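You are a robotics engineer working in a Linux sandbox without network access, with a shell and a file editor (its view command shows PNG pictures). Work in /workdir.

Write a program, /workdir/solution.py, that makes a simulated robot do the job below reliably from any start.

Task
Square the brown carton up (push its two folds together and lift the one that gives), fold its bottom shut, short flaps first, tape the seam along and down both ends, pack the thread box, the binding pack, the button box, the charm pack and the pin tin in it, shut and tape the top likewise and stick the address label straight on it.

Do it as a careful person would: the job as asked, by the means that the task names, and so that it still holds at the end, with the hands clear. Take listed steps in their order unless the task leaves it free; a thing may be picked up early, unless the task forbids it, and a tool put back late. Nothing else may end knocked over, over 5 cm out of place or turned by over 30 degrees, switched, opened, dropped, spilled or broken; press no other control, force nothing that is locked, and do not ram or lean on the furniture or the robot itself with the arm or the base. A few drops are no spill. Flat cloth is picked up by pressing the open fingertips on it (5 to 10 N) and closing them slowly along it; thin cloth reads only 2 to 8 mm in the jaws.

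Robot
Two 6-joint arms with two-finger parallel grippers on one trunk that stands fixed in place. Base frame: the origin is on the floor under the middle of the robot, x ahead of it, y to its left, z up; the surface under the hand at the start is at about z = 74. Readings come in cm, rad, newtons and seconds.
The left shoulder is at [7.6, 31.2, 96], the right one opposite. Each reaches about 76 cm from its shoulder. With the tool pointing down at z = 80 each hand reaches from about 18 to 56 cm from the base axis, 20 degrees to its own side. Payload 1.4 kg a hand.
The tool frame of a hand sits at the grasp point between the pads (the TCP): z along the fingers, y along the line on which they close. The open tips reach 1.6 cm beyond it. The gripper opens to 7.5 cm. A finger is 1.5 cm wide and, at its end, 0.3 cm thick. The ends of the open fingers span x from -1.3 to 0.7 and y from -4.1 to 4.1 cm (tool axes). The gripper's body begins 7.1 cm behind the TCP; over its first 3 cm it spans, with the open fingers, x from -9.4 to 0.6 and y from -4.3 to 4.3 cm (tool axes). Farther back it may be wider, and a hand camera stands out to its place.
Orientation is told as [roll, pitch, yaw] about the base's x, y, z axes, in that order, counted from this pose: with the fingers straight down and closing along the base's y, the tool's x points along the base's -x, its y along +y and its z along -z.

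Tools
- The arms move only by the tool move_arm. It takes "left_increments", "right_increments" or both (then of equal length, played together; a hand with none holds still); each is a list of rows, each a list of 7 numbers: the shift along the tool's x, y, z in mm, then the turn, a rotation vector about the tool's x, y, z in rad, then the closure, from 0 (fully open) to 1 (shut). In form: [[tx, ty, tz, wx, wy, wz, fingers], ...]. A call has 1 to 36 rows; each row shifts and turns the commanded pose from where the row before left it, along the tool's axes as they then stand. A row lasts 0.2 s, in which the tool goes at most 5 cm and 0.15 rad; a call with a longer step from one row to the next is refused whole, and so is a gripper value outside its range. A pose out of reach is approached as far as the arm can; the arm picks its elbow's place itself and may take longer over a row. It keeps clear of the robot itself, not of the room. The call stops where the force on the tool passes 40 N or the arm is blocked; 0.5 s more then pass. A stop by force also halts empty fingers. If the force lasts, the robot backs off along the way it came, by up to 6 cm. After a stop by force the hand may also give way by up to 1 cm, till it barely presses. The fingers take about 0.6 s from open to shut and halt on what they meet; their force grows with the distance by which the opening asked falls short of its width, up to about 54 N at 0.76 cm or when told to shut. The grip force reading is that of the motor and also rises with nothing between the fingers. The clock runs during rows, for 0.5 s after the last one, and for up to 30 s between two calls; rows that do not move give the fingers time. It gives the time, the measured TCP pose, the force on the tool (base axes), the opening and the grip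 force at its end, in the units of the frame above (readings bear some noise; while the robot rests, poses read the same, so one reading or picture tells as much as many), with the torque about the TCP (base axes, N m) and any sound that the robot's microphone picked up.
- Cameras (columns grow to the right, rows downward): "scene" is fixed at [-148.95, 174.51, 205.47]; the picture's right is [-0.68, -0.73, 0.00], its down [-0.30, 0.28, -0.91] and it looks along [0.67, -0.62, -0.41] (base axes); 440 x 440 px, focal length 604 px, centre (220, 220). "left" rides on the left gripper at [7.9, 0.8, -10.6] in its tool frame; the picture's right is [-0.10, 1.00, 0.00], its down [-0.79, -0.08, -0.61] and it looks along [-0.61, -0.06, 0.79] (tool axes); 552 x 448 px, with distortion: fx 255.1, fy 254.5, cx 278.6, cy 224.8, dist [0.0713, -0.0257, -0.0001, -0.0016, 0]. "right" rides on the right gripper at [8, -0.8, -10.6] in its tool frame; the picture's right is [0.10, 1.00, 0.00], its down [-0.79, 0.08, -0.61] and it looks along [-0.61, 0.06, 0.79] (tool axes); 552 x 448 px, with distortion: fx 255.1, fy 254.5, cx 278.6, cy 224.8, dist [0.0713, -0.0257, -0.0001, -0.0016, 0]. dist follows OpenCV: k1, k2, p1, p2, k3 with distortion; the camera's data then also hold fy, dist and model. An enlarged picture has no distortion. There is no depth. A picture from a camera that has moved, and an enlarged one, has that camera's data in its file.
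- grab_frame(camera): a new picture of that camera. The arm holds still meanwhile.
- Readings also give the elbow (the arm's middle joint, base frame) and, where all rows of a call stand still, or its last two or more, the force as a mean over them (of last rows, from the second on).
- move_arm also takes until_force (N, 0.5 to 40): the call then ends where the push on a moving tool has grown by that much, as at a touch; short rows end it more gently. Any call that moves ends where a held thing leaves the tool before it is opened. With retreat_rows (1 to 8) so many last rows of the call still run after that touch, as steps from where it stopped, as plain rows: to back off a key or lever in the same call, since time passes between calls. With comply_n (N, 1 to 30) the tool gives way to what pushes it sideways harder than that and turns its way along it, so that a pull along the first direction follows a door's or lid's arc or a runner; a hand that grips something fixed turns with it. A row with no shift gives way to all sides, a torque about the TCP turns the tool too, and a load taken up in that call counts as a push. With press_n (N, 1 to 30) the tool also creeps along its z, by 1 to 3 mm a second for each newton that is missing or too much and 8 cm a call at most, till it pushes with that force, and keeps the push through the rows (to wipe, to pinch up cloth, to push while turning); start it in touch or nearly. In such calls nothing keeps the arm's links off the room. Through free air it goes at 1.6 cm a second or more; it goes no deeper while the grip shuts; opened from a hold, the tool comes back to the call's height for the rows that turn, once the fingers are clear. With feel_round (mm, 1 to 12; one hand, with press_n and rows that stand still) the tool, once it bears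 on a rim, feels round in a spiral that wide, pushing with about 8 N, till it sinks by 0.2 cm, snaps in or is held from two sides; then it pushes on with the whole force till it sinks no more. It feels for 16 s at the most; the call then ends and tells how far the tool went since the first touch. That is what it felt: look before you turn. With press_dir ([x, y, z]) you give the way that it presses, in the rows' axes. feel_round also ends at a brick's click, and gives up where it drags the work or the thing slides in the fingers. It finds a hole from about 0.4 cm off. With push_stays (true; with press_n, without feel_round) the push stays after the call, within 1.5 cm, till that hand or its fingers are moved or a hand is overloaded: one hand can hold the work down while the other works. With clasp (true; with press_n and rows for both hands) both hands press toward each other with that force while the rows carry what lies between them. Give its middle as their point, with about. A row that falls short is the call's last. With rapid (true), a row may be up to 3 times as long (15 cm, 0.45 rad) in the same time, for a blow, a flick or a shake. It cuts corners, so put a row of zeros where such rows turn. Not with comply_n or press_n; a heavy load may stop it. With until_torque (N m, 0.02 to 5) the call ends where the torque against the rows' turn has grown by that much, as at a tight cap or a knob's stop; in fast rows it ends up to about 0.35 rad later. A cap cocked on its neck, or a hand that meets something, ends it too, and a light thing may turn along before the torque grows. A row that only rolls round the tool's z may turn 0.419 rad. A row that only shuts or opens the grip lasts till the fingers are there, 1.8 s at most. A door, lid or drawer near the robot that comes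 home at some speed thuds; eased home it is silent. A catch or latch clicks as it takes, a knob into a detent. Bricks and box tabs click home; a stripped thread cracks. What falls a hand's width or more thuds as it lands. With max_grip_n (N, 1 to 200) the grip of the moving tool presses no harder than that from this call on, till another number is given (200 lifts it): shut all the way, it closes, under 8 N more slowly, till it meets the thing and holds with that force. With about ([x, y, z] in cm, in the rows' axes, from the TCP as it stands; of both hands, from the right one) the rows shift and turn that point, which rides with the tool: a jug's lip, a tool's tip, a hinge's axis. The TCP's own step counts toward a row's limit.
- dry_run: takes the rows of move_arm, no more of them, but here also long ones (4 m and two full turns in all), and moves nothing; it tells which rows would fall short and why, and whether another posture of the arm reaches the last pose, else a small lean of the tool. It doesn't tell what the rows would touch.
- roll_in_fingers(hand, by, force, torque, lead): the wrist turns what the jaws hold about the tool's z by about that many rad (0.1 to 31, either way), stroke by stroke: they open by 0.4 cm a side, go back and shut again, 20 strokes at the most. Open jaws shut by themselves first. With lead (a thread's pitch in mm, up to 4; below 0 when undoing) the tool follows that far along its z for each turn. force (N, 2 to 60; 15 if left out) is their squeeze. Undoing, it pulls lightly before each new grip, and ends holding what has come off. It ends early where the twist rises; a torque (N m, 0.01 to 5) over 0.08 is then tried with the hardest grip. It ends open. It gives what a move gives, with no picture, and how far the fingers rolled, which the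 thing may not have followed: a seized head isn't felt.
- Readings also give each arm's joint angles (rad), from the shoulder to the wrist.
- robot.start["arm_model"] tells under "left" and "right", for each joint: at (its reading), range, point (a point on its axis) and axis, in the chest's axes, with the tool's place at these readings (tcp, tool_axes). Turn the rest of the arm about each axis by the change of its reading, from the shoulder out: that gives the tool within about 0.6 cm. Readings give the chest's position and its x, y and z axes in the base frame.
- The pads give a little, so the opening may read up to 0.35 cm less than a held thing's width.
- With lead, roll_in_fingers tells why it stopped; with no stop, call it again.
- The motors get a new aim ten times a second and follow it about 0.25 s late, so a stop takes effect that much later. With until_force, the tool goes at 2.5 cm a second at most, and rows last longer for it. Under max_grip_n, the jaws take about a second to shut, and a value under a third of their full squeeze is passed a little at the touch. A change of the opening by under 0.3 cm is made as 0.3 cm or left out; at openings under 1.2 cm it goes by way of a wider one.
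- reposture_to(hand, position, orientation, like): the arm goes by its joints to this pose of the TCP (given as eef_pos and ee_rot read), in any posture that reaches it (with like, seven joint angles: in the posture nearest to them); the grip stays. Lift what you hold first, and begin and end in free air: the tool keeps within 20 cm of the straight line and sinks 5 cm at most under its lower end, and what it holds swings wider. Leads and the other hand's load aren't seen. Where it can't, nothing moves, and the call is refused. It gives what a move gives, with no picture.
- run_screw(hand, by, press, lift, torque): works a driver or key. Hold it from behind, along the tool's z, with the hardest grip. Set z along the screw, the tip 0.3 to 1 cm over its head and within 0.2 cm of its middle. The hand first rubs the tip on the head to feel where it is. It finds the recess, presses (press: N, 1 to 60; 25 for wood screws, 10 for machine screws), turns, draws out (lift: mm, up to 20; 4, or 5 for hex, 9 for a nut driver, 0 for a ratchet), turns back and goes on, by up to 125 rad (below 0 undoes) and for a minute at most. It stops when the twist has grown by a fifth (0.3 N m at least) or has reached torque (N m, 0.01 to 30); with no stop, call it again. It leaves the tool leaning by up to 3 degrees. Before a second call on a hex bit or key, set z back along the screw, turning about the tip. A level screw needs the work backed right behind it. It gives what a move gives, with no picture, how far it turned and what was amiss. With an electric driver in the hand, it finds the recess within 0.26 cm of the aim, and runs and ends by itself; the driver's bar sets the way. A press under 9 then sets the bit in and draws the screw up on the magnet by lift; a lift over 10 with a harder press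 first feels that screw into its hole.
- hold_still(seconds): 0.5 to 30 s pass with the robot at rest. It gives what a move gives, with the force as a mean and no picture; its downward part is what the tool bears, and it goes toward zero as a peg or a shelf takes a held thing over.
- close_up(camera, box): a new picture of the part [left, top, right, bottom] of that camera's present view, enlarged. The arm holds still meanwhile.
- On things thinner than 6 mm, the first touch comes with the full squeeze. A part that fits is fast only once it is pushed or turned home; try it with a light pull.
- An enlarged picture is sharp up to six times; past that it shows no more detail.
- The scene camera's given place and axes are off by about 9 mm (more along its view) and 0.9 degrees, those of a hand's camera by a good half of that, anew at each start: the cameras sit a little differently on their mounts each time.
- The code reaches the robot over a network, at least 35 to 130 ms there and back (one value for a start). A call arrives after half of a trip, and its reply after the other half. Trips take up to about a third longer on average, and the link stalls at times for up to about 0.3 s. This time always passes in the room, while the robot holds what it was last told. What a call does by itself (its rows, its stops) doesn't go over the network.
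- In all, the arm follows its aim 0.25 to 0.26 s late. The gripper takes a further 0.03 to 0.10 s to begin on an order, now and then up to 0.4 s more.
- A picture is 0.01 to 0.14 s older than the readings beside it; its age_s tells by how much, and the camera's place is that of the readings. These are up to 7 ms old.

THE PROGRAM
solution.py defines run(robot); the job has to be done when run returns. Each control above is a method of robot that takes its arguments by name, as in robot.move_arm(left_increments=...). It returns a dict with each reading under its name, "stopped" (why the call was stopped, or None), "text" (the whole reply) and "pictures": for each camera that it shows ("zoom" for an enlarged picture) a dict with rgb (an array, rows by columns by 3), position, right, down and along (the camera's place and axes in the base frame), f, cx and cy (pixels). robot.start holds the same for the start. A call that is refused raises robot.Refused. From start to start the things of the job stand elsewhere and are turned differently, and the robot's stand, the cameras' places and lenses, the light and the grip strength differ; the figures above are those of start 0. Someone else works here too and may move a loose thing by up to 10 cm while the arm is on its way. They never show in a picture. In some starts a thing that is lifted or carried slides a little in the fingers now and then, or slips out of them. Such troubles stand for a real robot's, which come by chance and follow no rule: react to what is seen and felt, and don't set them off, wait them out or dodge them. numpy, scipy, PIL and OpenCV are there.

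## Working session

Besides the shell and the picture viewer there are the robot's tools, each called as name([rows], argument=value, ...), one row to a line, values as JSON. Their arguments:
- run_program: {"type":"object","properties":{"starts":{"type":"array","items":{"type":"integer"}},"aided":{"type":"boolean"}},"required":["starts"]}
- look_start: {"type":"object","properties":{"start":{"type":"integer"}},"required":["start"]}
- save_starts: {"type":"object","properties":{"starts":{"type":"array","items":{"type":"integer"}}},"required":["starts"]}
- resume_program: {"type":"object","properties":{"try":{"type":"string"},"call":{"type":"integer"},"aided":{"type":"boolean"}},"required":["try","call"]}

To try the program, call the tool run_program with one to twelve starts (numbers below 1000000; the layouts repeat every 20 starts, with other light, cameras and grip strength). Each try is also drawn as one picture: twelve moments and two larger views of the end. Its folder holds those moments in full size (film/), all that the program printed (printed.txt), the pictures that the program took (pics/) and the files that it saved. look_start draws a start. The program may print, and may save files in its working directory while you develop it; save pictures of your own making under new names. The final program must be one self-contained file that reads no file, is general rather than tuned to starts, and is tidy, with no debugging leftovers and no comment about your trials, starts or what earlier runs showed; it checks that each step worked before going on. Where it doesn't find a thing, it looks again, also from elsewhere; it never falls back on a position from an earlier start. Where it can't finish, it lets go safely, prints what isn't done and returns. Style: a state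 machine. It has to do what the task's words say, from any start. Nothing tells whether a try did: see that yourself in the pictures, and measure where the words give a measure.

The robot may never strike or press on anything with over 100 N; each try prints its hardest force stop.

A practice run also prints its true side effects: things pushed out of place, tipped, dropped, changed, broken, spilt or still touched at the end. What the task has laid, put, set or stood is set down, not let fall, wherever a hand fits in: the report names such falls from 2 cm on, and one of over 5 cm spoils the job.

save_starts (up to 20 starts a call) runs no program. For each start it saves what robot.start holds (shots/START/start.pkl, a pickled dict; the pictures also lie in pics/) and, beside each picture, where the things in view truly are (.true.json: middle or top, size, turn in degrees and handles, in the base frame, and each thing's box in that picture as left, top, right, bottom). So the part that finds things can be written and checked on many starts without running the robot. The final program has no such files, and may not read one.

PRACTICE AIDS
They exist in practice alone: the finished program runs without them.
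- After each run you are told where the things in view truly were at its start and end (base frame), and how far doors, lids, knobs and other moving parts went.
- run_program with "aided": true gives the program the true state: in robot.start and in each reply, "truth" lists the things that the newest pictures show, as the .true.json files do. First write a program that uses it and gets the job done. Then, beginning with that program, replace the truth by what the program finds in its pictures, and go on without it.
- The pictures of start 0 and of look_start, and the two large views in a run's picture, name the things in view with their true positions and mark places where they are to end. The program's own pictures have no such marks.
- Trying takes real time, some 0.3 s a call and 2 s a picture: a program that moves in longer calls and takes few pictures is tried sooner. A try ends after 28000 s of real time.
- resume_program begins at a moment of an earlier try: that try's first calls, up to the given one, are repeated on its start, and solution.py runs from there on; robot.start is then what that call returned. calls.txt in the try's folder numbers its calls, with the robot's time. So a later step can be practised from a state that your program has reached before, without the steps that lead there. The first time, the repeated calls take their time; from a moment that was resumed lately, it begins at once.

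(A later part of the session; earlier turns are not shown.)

```bash
cd /workdir; ls runs | tail -15; wc -l src/*.py
```

```text
070_start22
071_start26
072_start22
073_start30
073_start31
073_start32
073_start33
073_start34
073_start35
073_start36
073_start37
073_start38
073_start39
073_start40
073_start41
   113 src/10_base.py
   165 src/20_arm.py
    68 src/25_space.py
   291 src/30_view.py
   247 src/40_rig.py
    59 src/50_carton.py
   248 src/55_sight.py
   296 src/60_fold.py
   198 src/62_gun.py
   125 src/64_pack.py
    67 src/66_label.py
   394 src/90_job.py
  2271 total
```

```bash
cd /workdir; cat src/90_job.py src/64_pack.py
```

```text
# ---------------------------------------------------------------- the job

SURVEY = ((33, 28, 96, 0, 0, 0), (38, 16, 92, -45, 5, 10), (46, 22, 93, -70, 15, -10), (45, 36, 89, -10, 5, -20),
          (36, 42, 88, 50, 15, 10), (30, 32, 90, 60, 25, -20), (34, 46, 92, 10, 0, -10), (42, 48, 90, -20, 10, 0),
          (32, 20, 95, 10, 0, -10))  # of the left hand: place, lean
LOOKS = ((0, 0, 0 * X), (8, 30, 0 * X), (8, -30, -8 * X), (10, 0, 12 * Y), (10, 0, -12 * Y))  # farther, swung, shifted
PARTS = ("square the carton", "shut and tape its bottom", "pack it", "shut and tape its top", "stick the label on")
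SQUARING, BOTTOM, PACKING, TOP, LABELLING, FINISHED = range(6)
MOST_VISITS = {"inspect": 40, "recover": 12}   # of a state, for one part of the job; 6 for the others


class Job:
    """The state machine. Each state is a method that does one step and returns the next state."""

    def __init__(self, robot):
        self.rig = Rig(robot)
        self.part = SQUARING
        self.carton = self.gun_home = self.swing = None
        self.places = {}               # the frame of each thing, as last seen
        self.goods = list(GOODS)       # those still to be packed
        self.stowed = False            # the hand has let go of the first of them in the carton
        self.patch_before = 0          # how much of its colour showed in the carton without it
        self.strips = []               # for each strip on the present seam, whether it sounded whole
        self.surveyed = []
        self.visits = Counter()

    def run(self):
        state = self.survey
        while state is not None:
            self.visits[self.key(state)] += 1
            note("STATE", *self.key(state), self.visits[self.key(state)])
            if self.visits[self.key(state)] > MOST_VISITS.get(state.__name__, 6):
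                return self.give_up()
            try:
                state = state()
            except Trouble as trouble:
                print("Trouble in %s: %s." % (state.__name__, trouble))
                state = self.recover

    def key(self, state):
        """Visits to a state are counted anew for each part of the job and each thing to pack."""
        return self.part, len(self.goods), state.__name__

    def give_up(self):
        """Lets go of what the hands hold, tidies up as far as it can, and tells what is not done."""
        for step in (self.free_hands, self.return_gun, self.rest):
            try:
                step()
            except Trouble as trouble:
                print("Trouble in %s: %s." % (step.__name__, trouble))
        print("Not done: %s." % "; ".join(PARTS[self.part:] + ("put the gun back",) * self.gun_is_out()))

    # ------------------------------------------------------------ looking

    def look_at(self, arm, point, distance, swing=0.0):
        """A picture from above a point."""
        offset = point - arm.base
        yaw = np.degrees(np.arctan2(offset[1], offset[0])) + swing
        for more, aside, pitch in product((0, 5, 10), (0, 25, -25), (5, 20, 35)):
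            tool = tool_at(point, hand_axes(yaw + aside, pitch, 0), (1, 0, distance + more))
            if arm.solve(tool)[1] > 0.12 and self.rig.clearance(arm, tool, JAW) > 1.5:
                self.rig.go({arm: Way(tool, JAW)})
                break
        return self.rig.look(arm)

    def find(self, thing, views, centre=(0, 0), reach=np.inf):
        """Notes where a thing lies, if the views show it."""
        frame = thing.find(views, centre, reach, ground=BOARD_THICKNESS if thing in GOODS else 0.0)
        if frame is not None and thing in GOODS and hidden(frame[:3, 3], frame[None, :3, 3] - 9 * Z,
                                                           self.rig.things[BOARD.name]).sum() == 0:
            frame = thing.find(views, frame[:3, 3], 2)
        if frame is not None:
            self.put(thing, frame)
        return frame is not None

    def put(self, thing, frame):
        if thing is LABEL and frame[0, 0] < 0:
            frame = frame @ pose(axes=about(Z, 180))
        self.places[thing.name] = frame
        self.rig.things[thing.name] = thing.cover(frame)

    def search(self, thing, arm, distance=15):
        """Looks for a thing where it was, then from higher up and from elsewhere."""
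        point, views = self.places[thing.name][:3, 3], []
        for more, swing, shift in LOOKS:
            views.append(self.look_at(arm, point + shift, distance + more, swing))
            if self.find(thing, views[-1:], point, 14) or len(views) > 2 and self.find(thing, views):
                return True
        return False

    def seek(self, thing, arm, distance=15):
        if not self.search(thing, arm, distance):
            raise Trouble("the %s is nowhere to be seen" % thing.name)
        return self.places[thing.name]

    def expect(self, carton):
        self.carton = carton
        self.rig.things["carton"] = carton.blocks()

    def likely_cartons(self):
        """What a step that went wrong in this part of the job may have left."""
        if self.part <= BOTTOM:
            lying = [Carton(FLAT_PLACE, True, FLAT_SHEAR)] + [Carton(LYING_PLACE, True, shear) for shear in (0, 25, 50)]
            return lying + [Carton(SHORTS_PLACE, False, flaps=flaps) for flaps in (OPEN, FOLDED, SHUT)]
        if self.part == PACKING:
            return [Carton(TAPING_PLACE, False, flaps=SHUT), Carton(LYING_PLACE, True, under=SHUT),
                    Carton(PACKING_PLACE, False, under=SHUT)]
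        return [Carton(TAPING_PLACE, False, flaps=flaps, under=SHUT) for flaps in (OPEN, FOLDED, SHUT)]

    def overview(self, arm, height):
        """A waypoint from which a hand's camera sees the carton."""
        tools = [pose((33, self.carton.place[1] + aside * arm.side, TABLE + height + rise), hand_axes(-52 * arm.side, 25, 0))
                 for rise, aside in product((0, 3, 6), (15.5, 20, 25))]
        return Way(max(tools, key=lambda tool: min(self.rig.clearance(arm, tool, JAW, alone=True), 0.5)), JAW)

    def observe(self, height=27):
        """Finds the carton's place and shape, if need be with a second look from higher up; returns the views."""
        rig, views = self.rig, []
        if self.carton.depth > 10 and not self.carton.lying:
            height = 32
        for rise in (0, 4):
            rig.go({arm: self.overview(arm, height + rise) for arm in rig.arms})
            views += [rig.look(arm) for arm in rig.arms]
            sight = Sight(views, BROWN)
            fits = [fit_carton(sight, self.carton, 12, 32)]
            if fits[0][1] < 0.8:
                fits += [fit_carton(sight, guess, 14, 60) for guess in self.likely_cartons()]
            carton, share = max(fits, key=lambda fit: fit[1])
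            if share > 0.7:
                self.expect(carton)
                return views
        raise Trouble("the carton does not look as it should")

    # ------------------------------------------------------------ states that look and decide

    def survey(self):
        """Takes pictures of the whole table, calibrates the arms by the mat's grid, and finds all things."""
        rig, views = self.rig, []
        shift = np.array([0, 0, 1.5]) * (self.visits[self.key(self.survey)] - 1)
        for x, y, z, yaw, pitch, roll in SURVEY:
            rig.move({arm: pose((x, y if arm.side > 0 else -8 - y, z) + shift, hand_axes(yaw * arm.side, pitch, roll * arm.side))
                      for arm in rig.arms}, speed=22, spin=40)
            views += [rig.look(arm) for arm in rig.arms]
        self.surveyed += views
        settled = rig.calibration.settle(self.surveyed)
        for arm in rig.arms:
            arm.goal = arm.now()
        if not settled:
            raise Trouble("the mat's grid does not show clearly")
        carton, share = fit_carton(Sight(views, BROWN), Carton(FLAT_PLACE, True, FLAT_SHEAR), 14, 48)
        if share < 0.7 or not all(self.find(thing, views) for thing in (GUN, LABEL, BOARD)):
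            raise Trouble("not all things show")
        if not all(self.find(good, views, self.places[BOARD.name][:3, 3], 19) or self.find(good, views) for good in GOODS):
            raise Trouble("not all goods show")
        self.expect(carton)
        return self.park_gun

    def inspect(self):
        """Looks at the carton and picks the step that it needs next."""
        self.observe()
        carton = self.carton
        if self.part == FINISHED:
            return self.return_gun
        if carton.lying:
            if self.part == SQUARING and carton.shear > 60 and not carton.near(FLAT_PLACE, 1.5, 4):
                return self.align
            if carton.shear > 12 and self.part <= BOTTOM:
                return self.square
            self.part = max(self.part, BOTTOM)
            return self.stand if carton.near(LYING_PLACE, 3, 8) else self.slide
        if self.part == PACKING:
            if carton.depth > 10:
                return self.turn_over
            if not carton.near(PACKING_PLACE, 1.3, 5):
                return self.move_carton
            return self.pack if self.goods[0].name in self.rig.things else self.look_in
        if self.part == LABELLING:
            return self.stick_label if carton.near(LABEL_PLACE, 2.5, 8) else self.align
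        if not carton.near(self.station(), *((1.1, 2.8) if max(carton.flaps[2:]) < 15 else (1.7, 3.8))):
            return self.move_carton
        if self.shorts_open():
            return self.fold_short
        return self.fold_long if min(carton.flaps[2:]) < 38 else self.tape

    def shorts_open(self):
        return min(self.carton.flaps[:2]) < 79 and max(self.carton.flaps[2:]) < 15

    def station(self):
        """Where the standing carton has to be for its next step."""
        if self.part == PACKING:
            return PACKING_PLACE
        return SHORTS_PLACE if self.part == BOTTOM and self.shorts_open() else TAPING_PLACE

    def check_tape(self):
        """A strip has to look whole and, unless it lies on another, to have sounded so; else one more is laid."""
        if tape_shows(self.observe(), self.carton) and (self.strips[0] or len(self.strips) > 1):
            self.part, self.strips = self.part + 1, []
        else:
            print("The strip of tape is not whole.")
        return self.inspect

    def look_in(self):
        """A thing that lies in the next one's way is pushed on; one that does not show is sought and packed again."""
        rig, good = self.rig, self.goods[0]
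        rig.go({rig.left: Way(self.carton.frame @ INSIDE_LOOK, JAW)})
        view = rig.look(rig.left)
        patch = patch_inside(view, good, self.carton)
        note("   patch", good.name, len(patch) / 16, self.patch_before / 16, len(patch) and np.percentile(patch[:, 0], 3))
        if len(patch) < self.patch_before + 45:
            if self.search(good, rig.left) and not self.carton.holds(self.places[good.name][:3, 3]):
                self.stowed = False
                return self.pack
            if not self.stowed:
                raise Trouble("the %s is nowhere to be seen" % good.name)
        elif np.percentile(patch[:, 0], 3) < good.rear and self.visits[self.key(self.shove)] < 3:
            return self.shove
        rig.things.pop(good.name, None)
        self.goods, self.stowed = self.goods[1:], False
        if self.goods:
            self.patch_before = len(patch_inside(view, self.goods[0], self.carton))
            return self.pack
        self.part = TOP
        return self.inspect

    def check_label(self):
        views = self.observe()
        wanted = self.carton.frame @ LABEL_ON_CARTON
        for distance in (None, 14, 20):
            if distance:
                views = [self.look_at(self.rig.right, wanted[:3, 3], distance)]
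            frame = LABEL.find(views, wanted[:3, 3], 6, ground=wanted[2, 3] - LABEL.level)
            if frame is not None:
                askew = wrap(heading(frame) - heading(wanted), 180)
                if abs(askew) > 5:
                    print("Not done well: the label lies %.0f degrees askew." % abs(askew))
                self.part = FINISHED
                return self.return_gun
        raise Trouble("the label is not on the carton")

    # ------------------------------------------------------------ states that handle the carton

    def align(self):
        self.expect(drag(self.rig, self.carton, FLAT_PLACE if self.carton.lying else LABEL_PLACE))
        return self.inspect

    def square(self):
        self.expect(square_up(self.rig, self.carton))
        return self.inspect

    def slide(self):
        self.expect(slide(self.rig, self.carton, LYING_PLACE))
        return self.inspect

    def stand(self):
        self.expect(stand_up(self.rig, self.carton, self.station()))
        return self.inspect

    def move_carton(self):
        self.expect((shift if max(self.carton.flaps[2:]) < 15 else drag)(self.rig, self.carton, self.station()))
        return self.inspect

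    def fold_short(self):
        self.expect(fold_short_flaps(self.rig, self.carton))
        return self.inspect

    def fold_long(self):
        for arm, flap in zip(self.rig.arms, (3, 2)):
            if self.carton.flaps[flap] < 38:
                self.expect(fold_long_flap(self.rig, self.carton, arm))
        return self.inspect

    def turn_over(self):
        self.expect(lay_over(self.rig, self.carton))
        return self.inspect

    # ------------------------------------------------------------ states that handle the other things

    def lay(self, arm, frame):
        thing = arm.holding
        self.rig.set_down(arm, frame)
        self.put(thing, frame)

    def gun_is_out(self):
        return self.gun_home is not None and np.any(np.greater(gap(self.places[GUN.name], self.gun_home), (2, 0.15))).item()

    def carry_gun(self, frame, place):
        grip_gun(self.rig, frame, max((FOREHAND, BACKHAND), key=lambda grip: min(
            gun_room(self.rig, frame, grip), gun_room(self.rig, place, grip), 0.2)))
        self.rig.lift(self.rig.right)
        self.lay(self.rig.right, place)

    def park_gun(self):
        """Lays the gun where the grip for taping reaches it."""
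        frame = self.seek(GUN, self.rig.right)
        if self.gun_home is None:
            self.gun_home = frame
        self.carry_gun(frame, GUN_PARK)
        return self.inspect

    def tape(self):
        rig, shut = self.rig, self.carton.but(flaps=SHUT)
        frame = self.seek(GUN, rig.right)
        if gun_room(rig, frame, BACKHAND) < 0:
            return self.park_gun
        grip_gun(rig, frame, BACKHAND)
        taping = Taping(rig, self.carton)
        rig.lift(rig.right)
        taping.shut_flaps()
        rig.things["carton"] = shut.blocks()
        taping.far_half()
        taping.near_half()
        taping.cut()
        note("whole", taping.whole)
        self.strips.append(taping.whole)
        self.expect(shut)
        rig.go({rig.left: rest_pose(rig.left)})
        self.lay(rig.right, GUN_PARK)
        return self.check_tape

    def pack(self):
        """Looks at the next thing from right above it, till it lies still there, and puts it in the carton."""
        rig, hand, good = self.rig, self.rig.left, self.goods[0]
        rig.go({rig.right: rest_pose(rig.right)})
        view = self.look_at(hand, np.mean([self.places[other.name][:3, 3] for other in self.goods], 0), 24)
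        for other in self.goods:
            self.find(other, [view], self.places[other.name][:3, 3], 12)
        for _ in range(4):
            known = self.places[good.name]
            rig.go({hand: Way(shifted(best_grasp(rig, good, known).tool, 7 * Z), JAW)})
            if not self.find(good, [rig.look(hand)], known[:3, 3], 12):
                self.seek(good, hand)
            elif gap(known, self.places[good.name])[0] < 0.6:
                break
        take_good(rig, good, self.places[good.name])
        put_good(rig, good, self.carton)
        self.stowed = True
        return self.inspect

    def shove(self):
        shove_good(self.rig, self.goods[0], self.carton)
        return self.inspect

    def stick_label(self):
        rig, frame = self.rig, self.carton.frame @ LABEL_ON_CARTON
        rig.go({rig.left: rest_pose(rig.left)})
        if rig.right.holding is None:
            self.swing = take_label(rig, self.seek(LABEL, rig.right, 13))
        lay_label(rig, frame, self.swing)
        press_label(rig, frame)
        return self.check_label

    def return_gun(self):
        """Puts the gun back where it was kept, unless a look shows it there."""
        if self.gun_home is not None:
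            frame = self.seek(GUN, self.rig.right)
            if self.gun_is_out():
                self.carry_gun(frame, self.gun_home if gun_room(self.rig, frame, FOREHAND) > 0 else GUN_PARK)
                return self.return_gun
        return self.rest

    def rest(self):
        self.rig.go({arm: Way(rest_pose(arm), JAW) for arm in self.rig.arms})

    # ------------------------------------------------------------ after trouble

    def free_hands(self, kept=None):
        """Draws both hands back, and puts back what they carry unless it is to be kept.

        The right hand goes first, so that a begun strip of tape tears while the left one still holds the carton.
        """
        for arm in self.rig.arms[::-1]:
            inside = self.part == PACKING and self.carton.holds(apply(arm.now(), FINGERTIP))
            if arm.has_lost():
                self.places[arm.holding.name], self.stowed = flat_pose(*arm.now()[:2, 3], arm.holding.level, 0), inside
            if arm.has_lost() or arm.holding is None:
                arm.hold(None)
            if inside:
                draw_out(self.rig, self.carton, self.goods[0])
            self.rig.back_off(arm)
            if arm.holding not in (None, kept):
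                self.lay(arm, self.places[arm.holding.name])

    def recover(self):
        self.free_hands(kept=LABEL)
        if self.carton is None:
            return self.survey
        self.observe(32)
        return self.inspect


def run(robot):
    Job(robot).run()


# ---------------------------------------------------------------- packing

FLOOR = TABLE + 2 * CARD
OVER_GOODS = 4.8   # height over the floor at which the fingertips clear what is packed
RELEASE_ROLL = 14.0
BOARD_THICKNESS = 0.6
BOARD = Thing("order board", {"wood": 1.0, "card": 0.3, "white": 0.7, "yellow": 0.5, "red": 0.5, "pink": 0.5, "blue": 0.5,
                              "green": 0.5}, [block(np.eye(4), (20, 26, BOARD_THICKNESS))], TABLE + BOARD_THICKNESS / 2, 2)


class Good(Thing):
    """One of the things to pack."""

    def __init__(self, name, colours, size, turns, slot, ahead, pitch, rear=-np.inf):
        shape = [block(np.eye(4), size, sides=max(turns, 4))]
        super().__init__(name, {**colours, "white": 0.75}, shape, TABLE + size[2] / 2, turns, size[1])
        self.size = size
        self.slot = slot      # where it is set down: x and y in the carton's frame, and height over its floor
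        self.ahead = ahead    # how far from its middle the fingertips take it
        self.pitch = pitch    # the hand's lean, with which it fits between the flaps there
        self.rear = rear      # how far back it may reach without being in the way

    def grip(self):
        """The tool's pose in its frame."""
        height = 0.45 * (1 + np.sin(np.radians(self.pitch))) - self.size[2] / 2
        return tool_at((self.ahead, 0, height), hand_axes(0, self.pitch, 0), FINGERTIP)

    def spheres(self):
        half = np.array(self.size) / 2 - 1
        return np.array([(*(half * (a, b, -1)), 1) for a in (-1, 0, 1) for b in (-1, 1)])


GOODS = (Good("thread box", {"blue": 1}, (9.2, 5.0, 3.1), 2, (-0.2, 3.3, 0), 3.6, 16, -3.5),
         Good("binding pack", {"green": 1, "light green": 1}, (9.5, 4.5, 2.0), 2, (0.0, -3.3, 0), 3.8, 16, -3.5),
         Good("button box", {"yellow": 1}, (6.8, 4.2, 2.6), 2, (-7.4, -3.3, 0), -0.9, 34),
         Good("charm pack", {"pink": 1, "red": 0.6, "yellow": 0.5}, (5.6, 5.6, 2.4), 4, (-1.2, -3.0, 2.0), 2.2, 16),
         Good("pin tin", {"red": 1, "pink": 0.8}, (5.4, 5.4, 2.3), 24, (-7.2, 3.1, 0), -0.3, 35))
INSIDE_LOOK = pose((3.4, 1.2, 12), hand_axes(220, 8, -10))   # in the carton's frame
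ENTRY = ((22, 40, -5, 0), (18.5, 34, -5.3, 0), (12.5, 28, -6, 0), (10, 27, -5.9, 0), (7.5, 27, -5.5, 0.3))


def best_grasp(rig, good, frame):
    """The waypoint that takes a thing with most room to spare."""
    hand, options = rig.left, []
    for spin, lean in product(np.arange(good.turns) * 360 / good.turns, (0, 8, -8, 16, -16)):
        tool = frame @ pose(axes=about(Z, spin) @ about(X, lean)) @ good.grip()
        tool = shifted(tool, 2.4 * abs(np.sin(np.radians(lean))) * Z)
        reach = min(hand.solve(shifted(tool, rise * Z))[1] for rise in (0, 7))
        for opening in (JAW, good.width + 1.2) if reach > 0.03 else ():
            room = rig.clearance(hand, shifted(tool, 0.8 * Z), opening, skip=(good.name, BOARD.name), alone=True)
            merit = min(room, 0.8) + 4 * min(reach, 0.25) - 0.03 * abs(lean) - 0.002 * abs(wrap(heading(tool) - 90))
            if room > -0.3:
                options.append((merit + 0.4 * (opening == JAW), Way(tool, opening)))
    if not options:
        raise Trouble("the hand cannot get at the " + good.name)
    return max(options, key=lambda option: option[0])[1]


def take_good(rig, good, frame):
    hand, grasp = rig.left, best_grasp(rig, good, frame)
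    rig.go({hand: Way(shifted(grasp.tool, 5 * Z), grasp.opening)})
    rig.move({hand: grasp}, speed=7, rest=1)
    if hand.miss()[2] < -0.7:
        raise Trouble("a finger landed on the " + good.name)
    rig.seize(hand, good, 30)
    hand.hold(good, inverse(frame) @ grasp.tool, carried(inverse(good.grip()), good.spheres()))
    rig.lift(hand)


def within(carton, good, height, pitch, along, aside, opening=None):
    """A waypoint with the fingertips so high over the carton's floor, and a share of the way aside to a thing's slot."""
    axes = carton.frame[:3, :3] @ about(X, RELEASE_ROLL * np.sign(good.slot[1]) * aside) @ hand_axes(180, pitch, 0)
    return touch(carton.frame, (along, aside * good.slot[1], FLOOR - carton.frame[2, 3] + height), axes, opening=opening)


def reach_in(rig, carton, good, ways, opening=None):
    """Threads the left hand in between the flaps, and on through some waypoints."""
    rig.go({rig.left: within(carton, good, *ENTRY[0], opening)})
    rig.move({rig.left: [within(carton, good, *step) for step in ENTRY[1:]] + ways}, speed=8, spin=25, rest=1)


def draw_out(rig, carton, good):
    """Lifts the left hand clear of the goods, and threads it out from there."""
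    hand = rig.left
    height = apply(hand.goal, FINGERTIP)[2] - FLOOR
    ways = [within(carton, good, *step, None if hand.holding or step is ENTRY[-1] else 3.5)
            for step in ENTRY[::-1] if step[0] > height]
    rig.move({hand: [shifted(hand.goal, max(OVER_GOODS - height, 0) * Z)] + ways}, speed=10, spin=25, max_grip_n=30)


def put_good(rig, good, carton):
    """Sets a thing down in its slot, with a light grip in which it turns level if it has drooped."""
    hand = rig.left
    rise = FLOOR - carton.frame[2, 3] + good.slot[2] + good.size[2] / 2 + good.width / 2 * np.sin(np.radians(RELEASE_ROLL))
    axes = about(X, RELEASE_ROLL * np.sign(good.slot[1])) @ about(Z, 180)
    down = carton.frame @ pose((*good.slot[:2], rise), axes) @ good.grip()
    reach_in(rig, carton, good, [shifted(down, (3.6 - good.slot[2]) * Z)])
    rig.move({hand: down}, speed=4, rest=2, max_grip_n=10)
    note("down", hand.miss(), hand.opening)
    hand.hold(None)
    rig.grip({hand: good.width + 0.9})
    draw_out(rig, carton, good)


def shove_good(rig, good, carton):
    """Pushes a long thing on from behind, which makes room for a short one."""
    def behind(rise, along, aside=1.0):
        pitch = np.interp(along, (-8.2, -7.2, -6.45, -5.2, -3.75), (42, 38, 33, 25, 16))
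        return within(carton, good, good.size[2] - 1.2 + rise, pitch, along, aside)

    reach_in(rig, carton, good, [behind(2.8, -6, 0.9), behind(2.4, -8, 0.9)], 2)
    rig.move({rig.left: behind(0, -8)}, speed=5)
    rig.move({rig.left: [behind(0, -6), behind(0, -3.8)]}, speed=4, rest=1)
    draw_out(rig, carton, good)


def patch_inside(view, good, carton):
    """The places (x, y in the carton's frame, 16 to a square cm) where a view shows a thing's colour in the carton."""
    level = FLOOR - carton.frame[2, 3] + good.slot[2] + good.size[2]
    places = np.array(list(product(np.arange(-11, 11.1, 0.25), np.arange(-7.5, 7.6, 0.25), [level])))
    points = apply(carton.frame, places)
    votes = Sight([view], dict([*good.colours.items()][:1])).votes(points)[0]
    return places[(votes > 0) & ~hidden(view.eye, points, carton.blocks()), :2]
```

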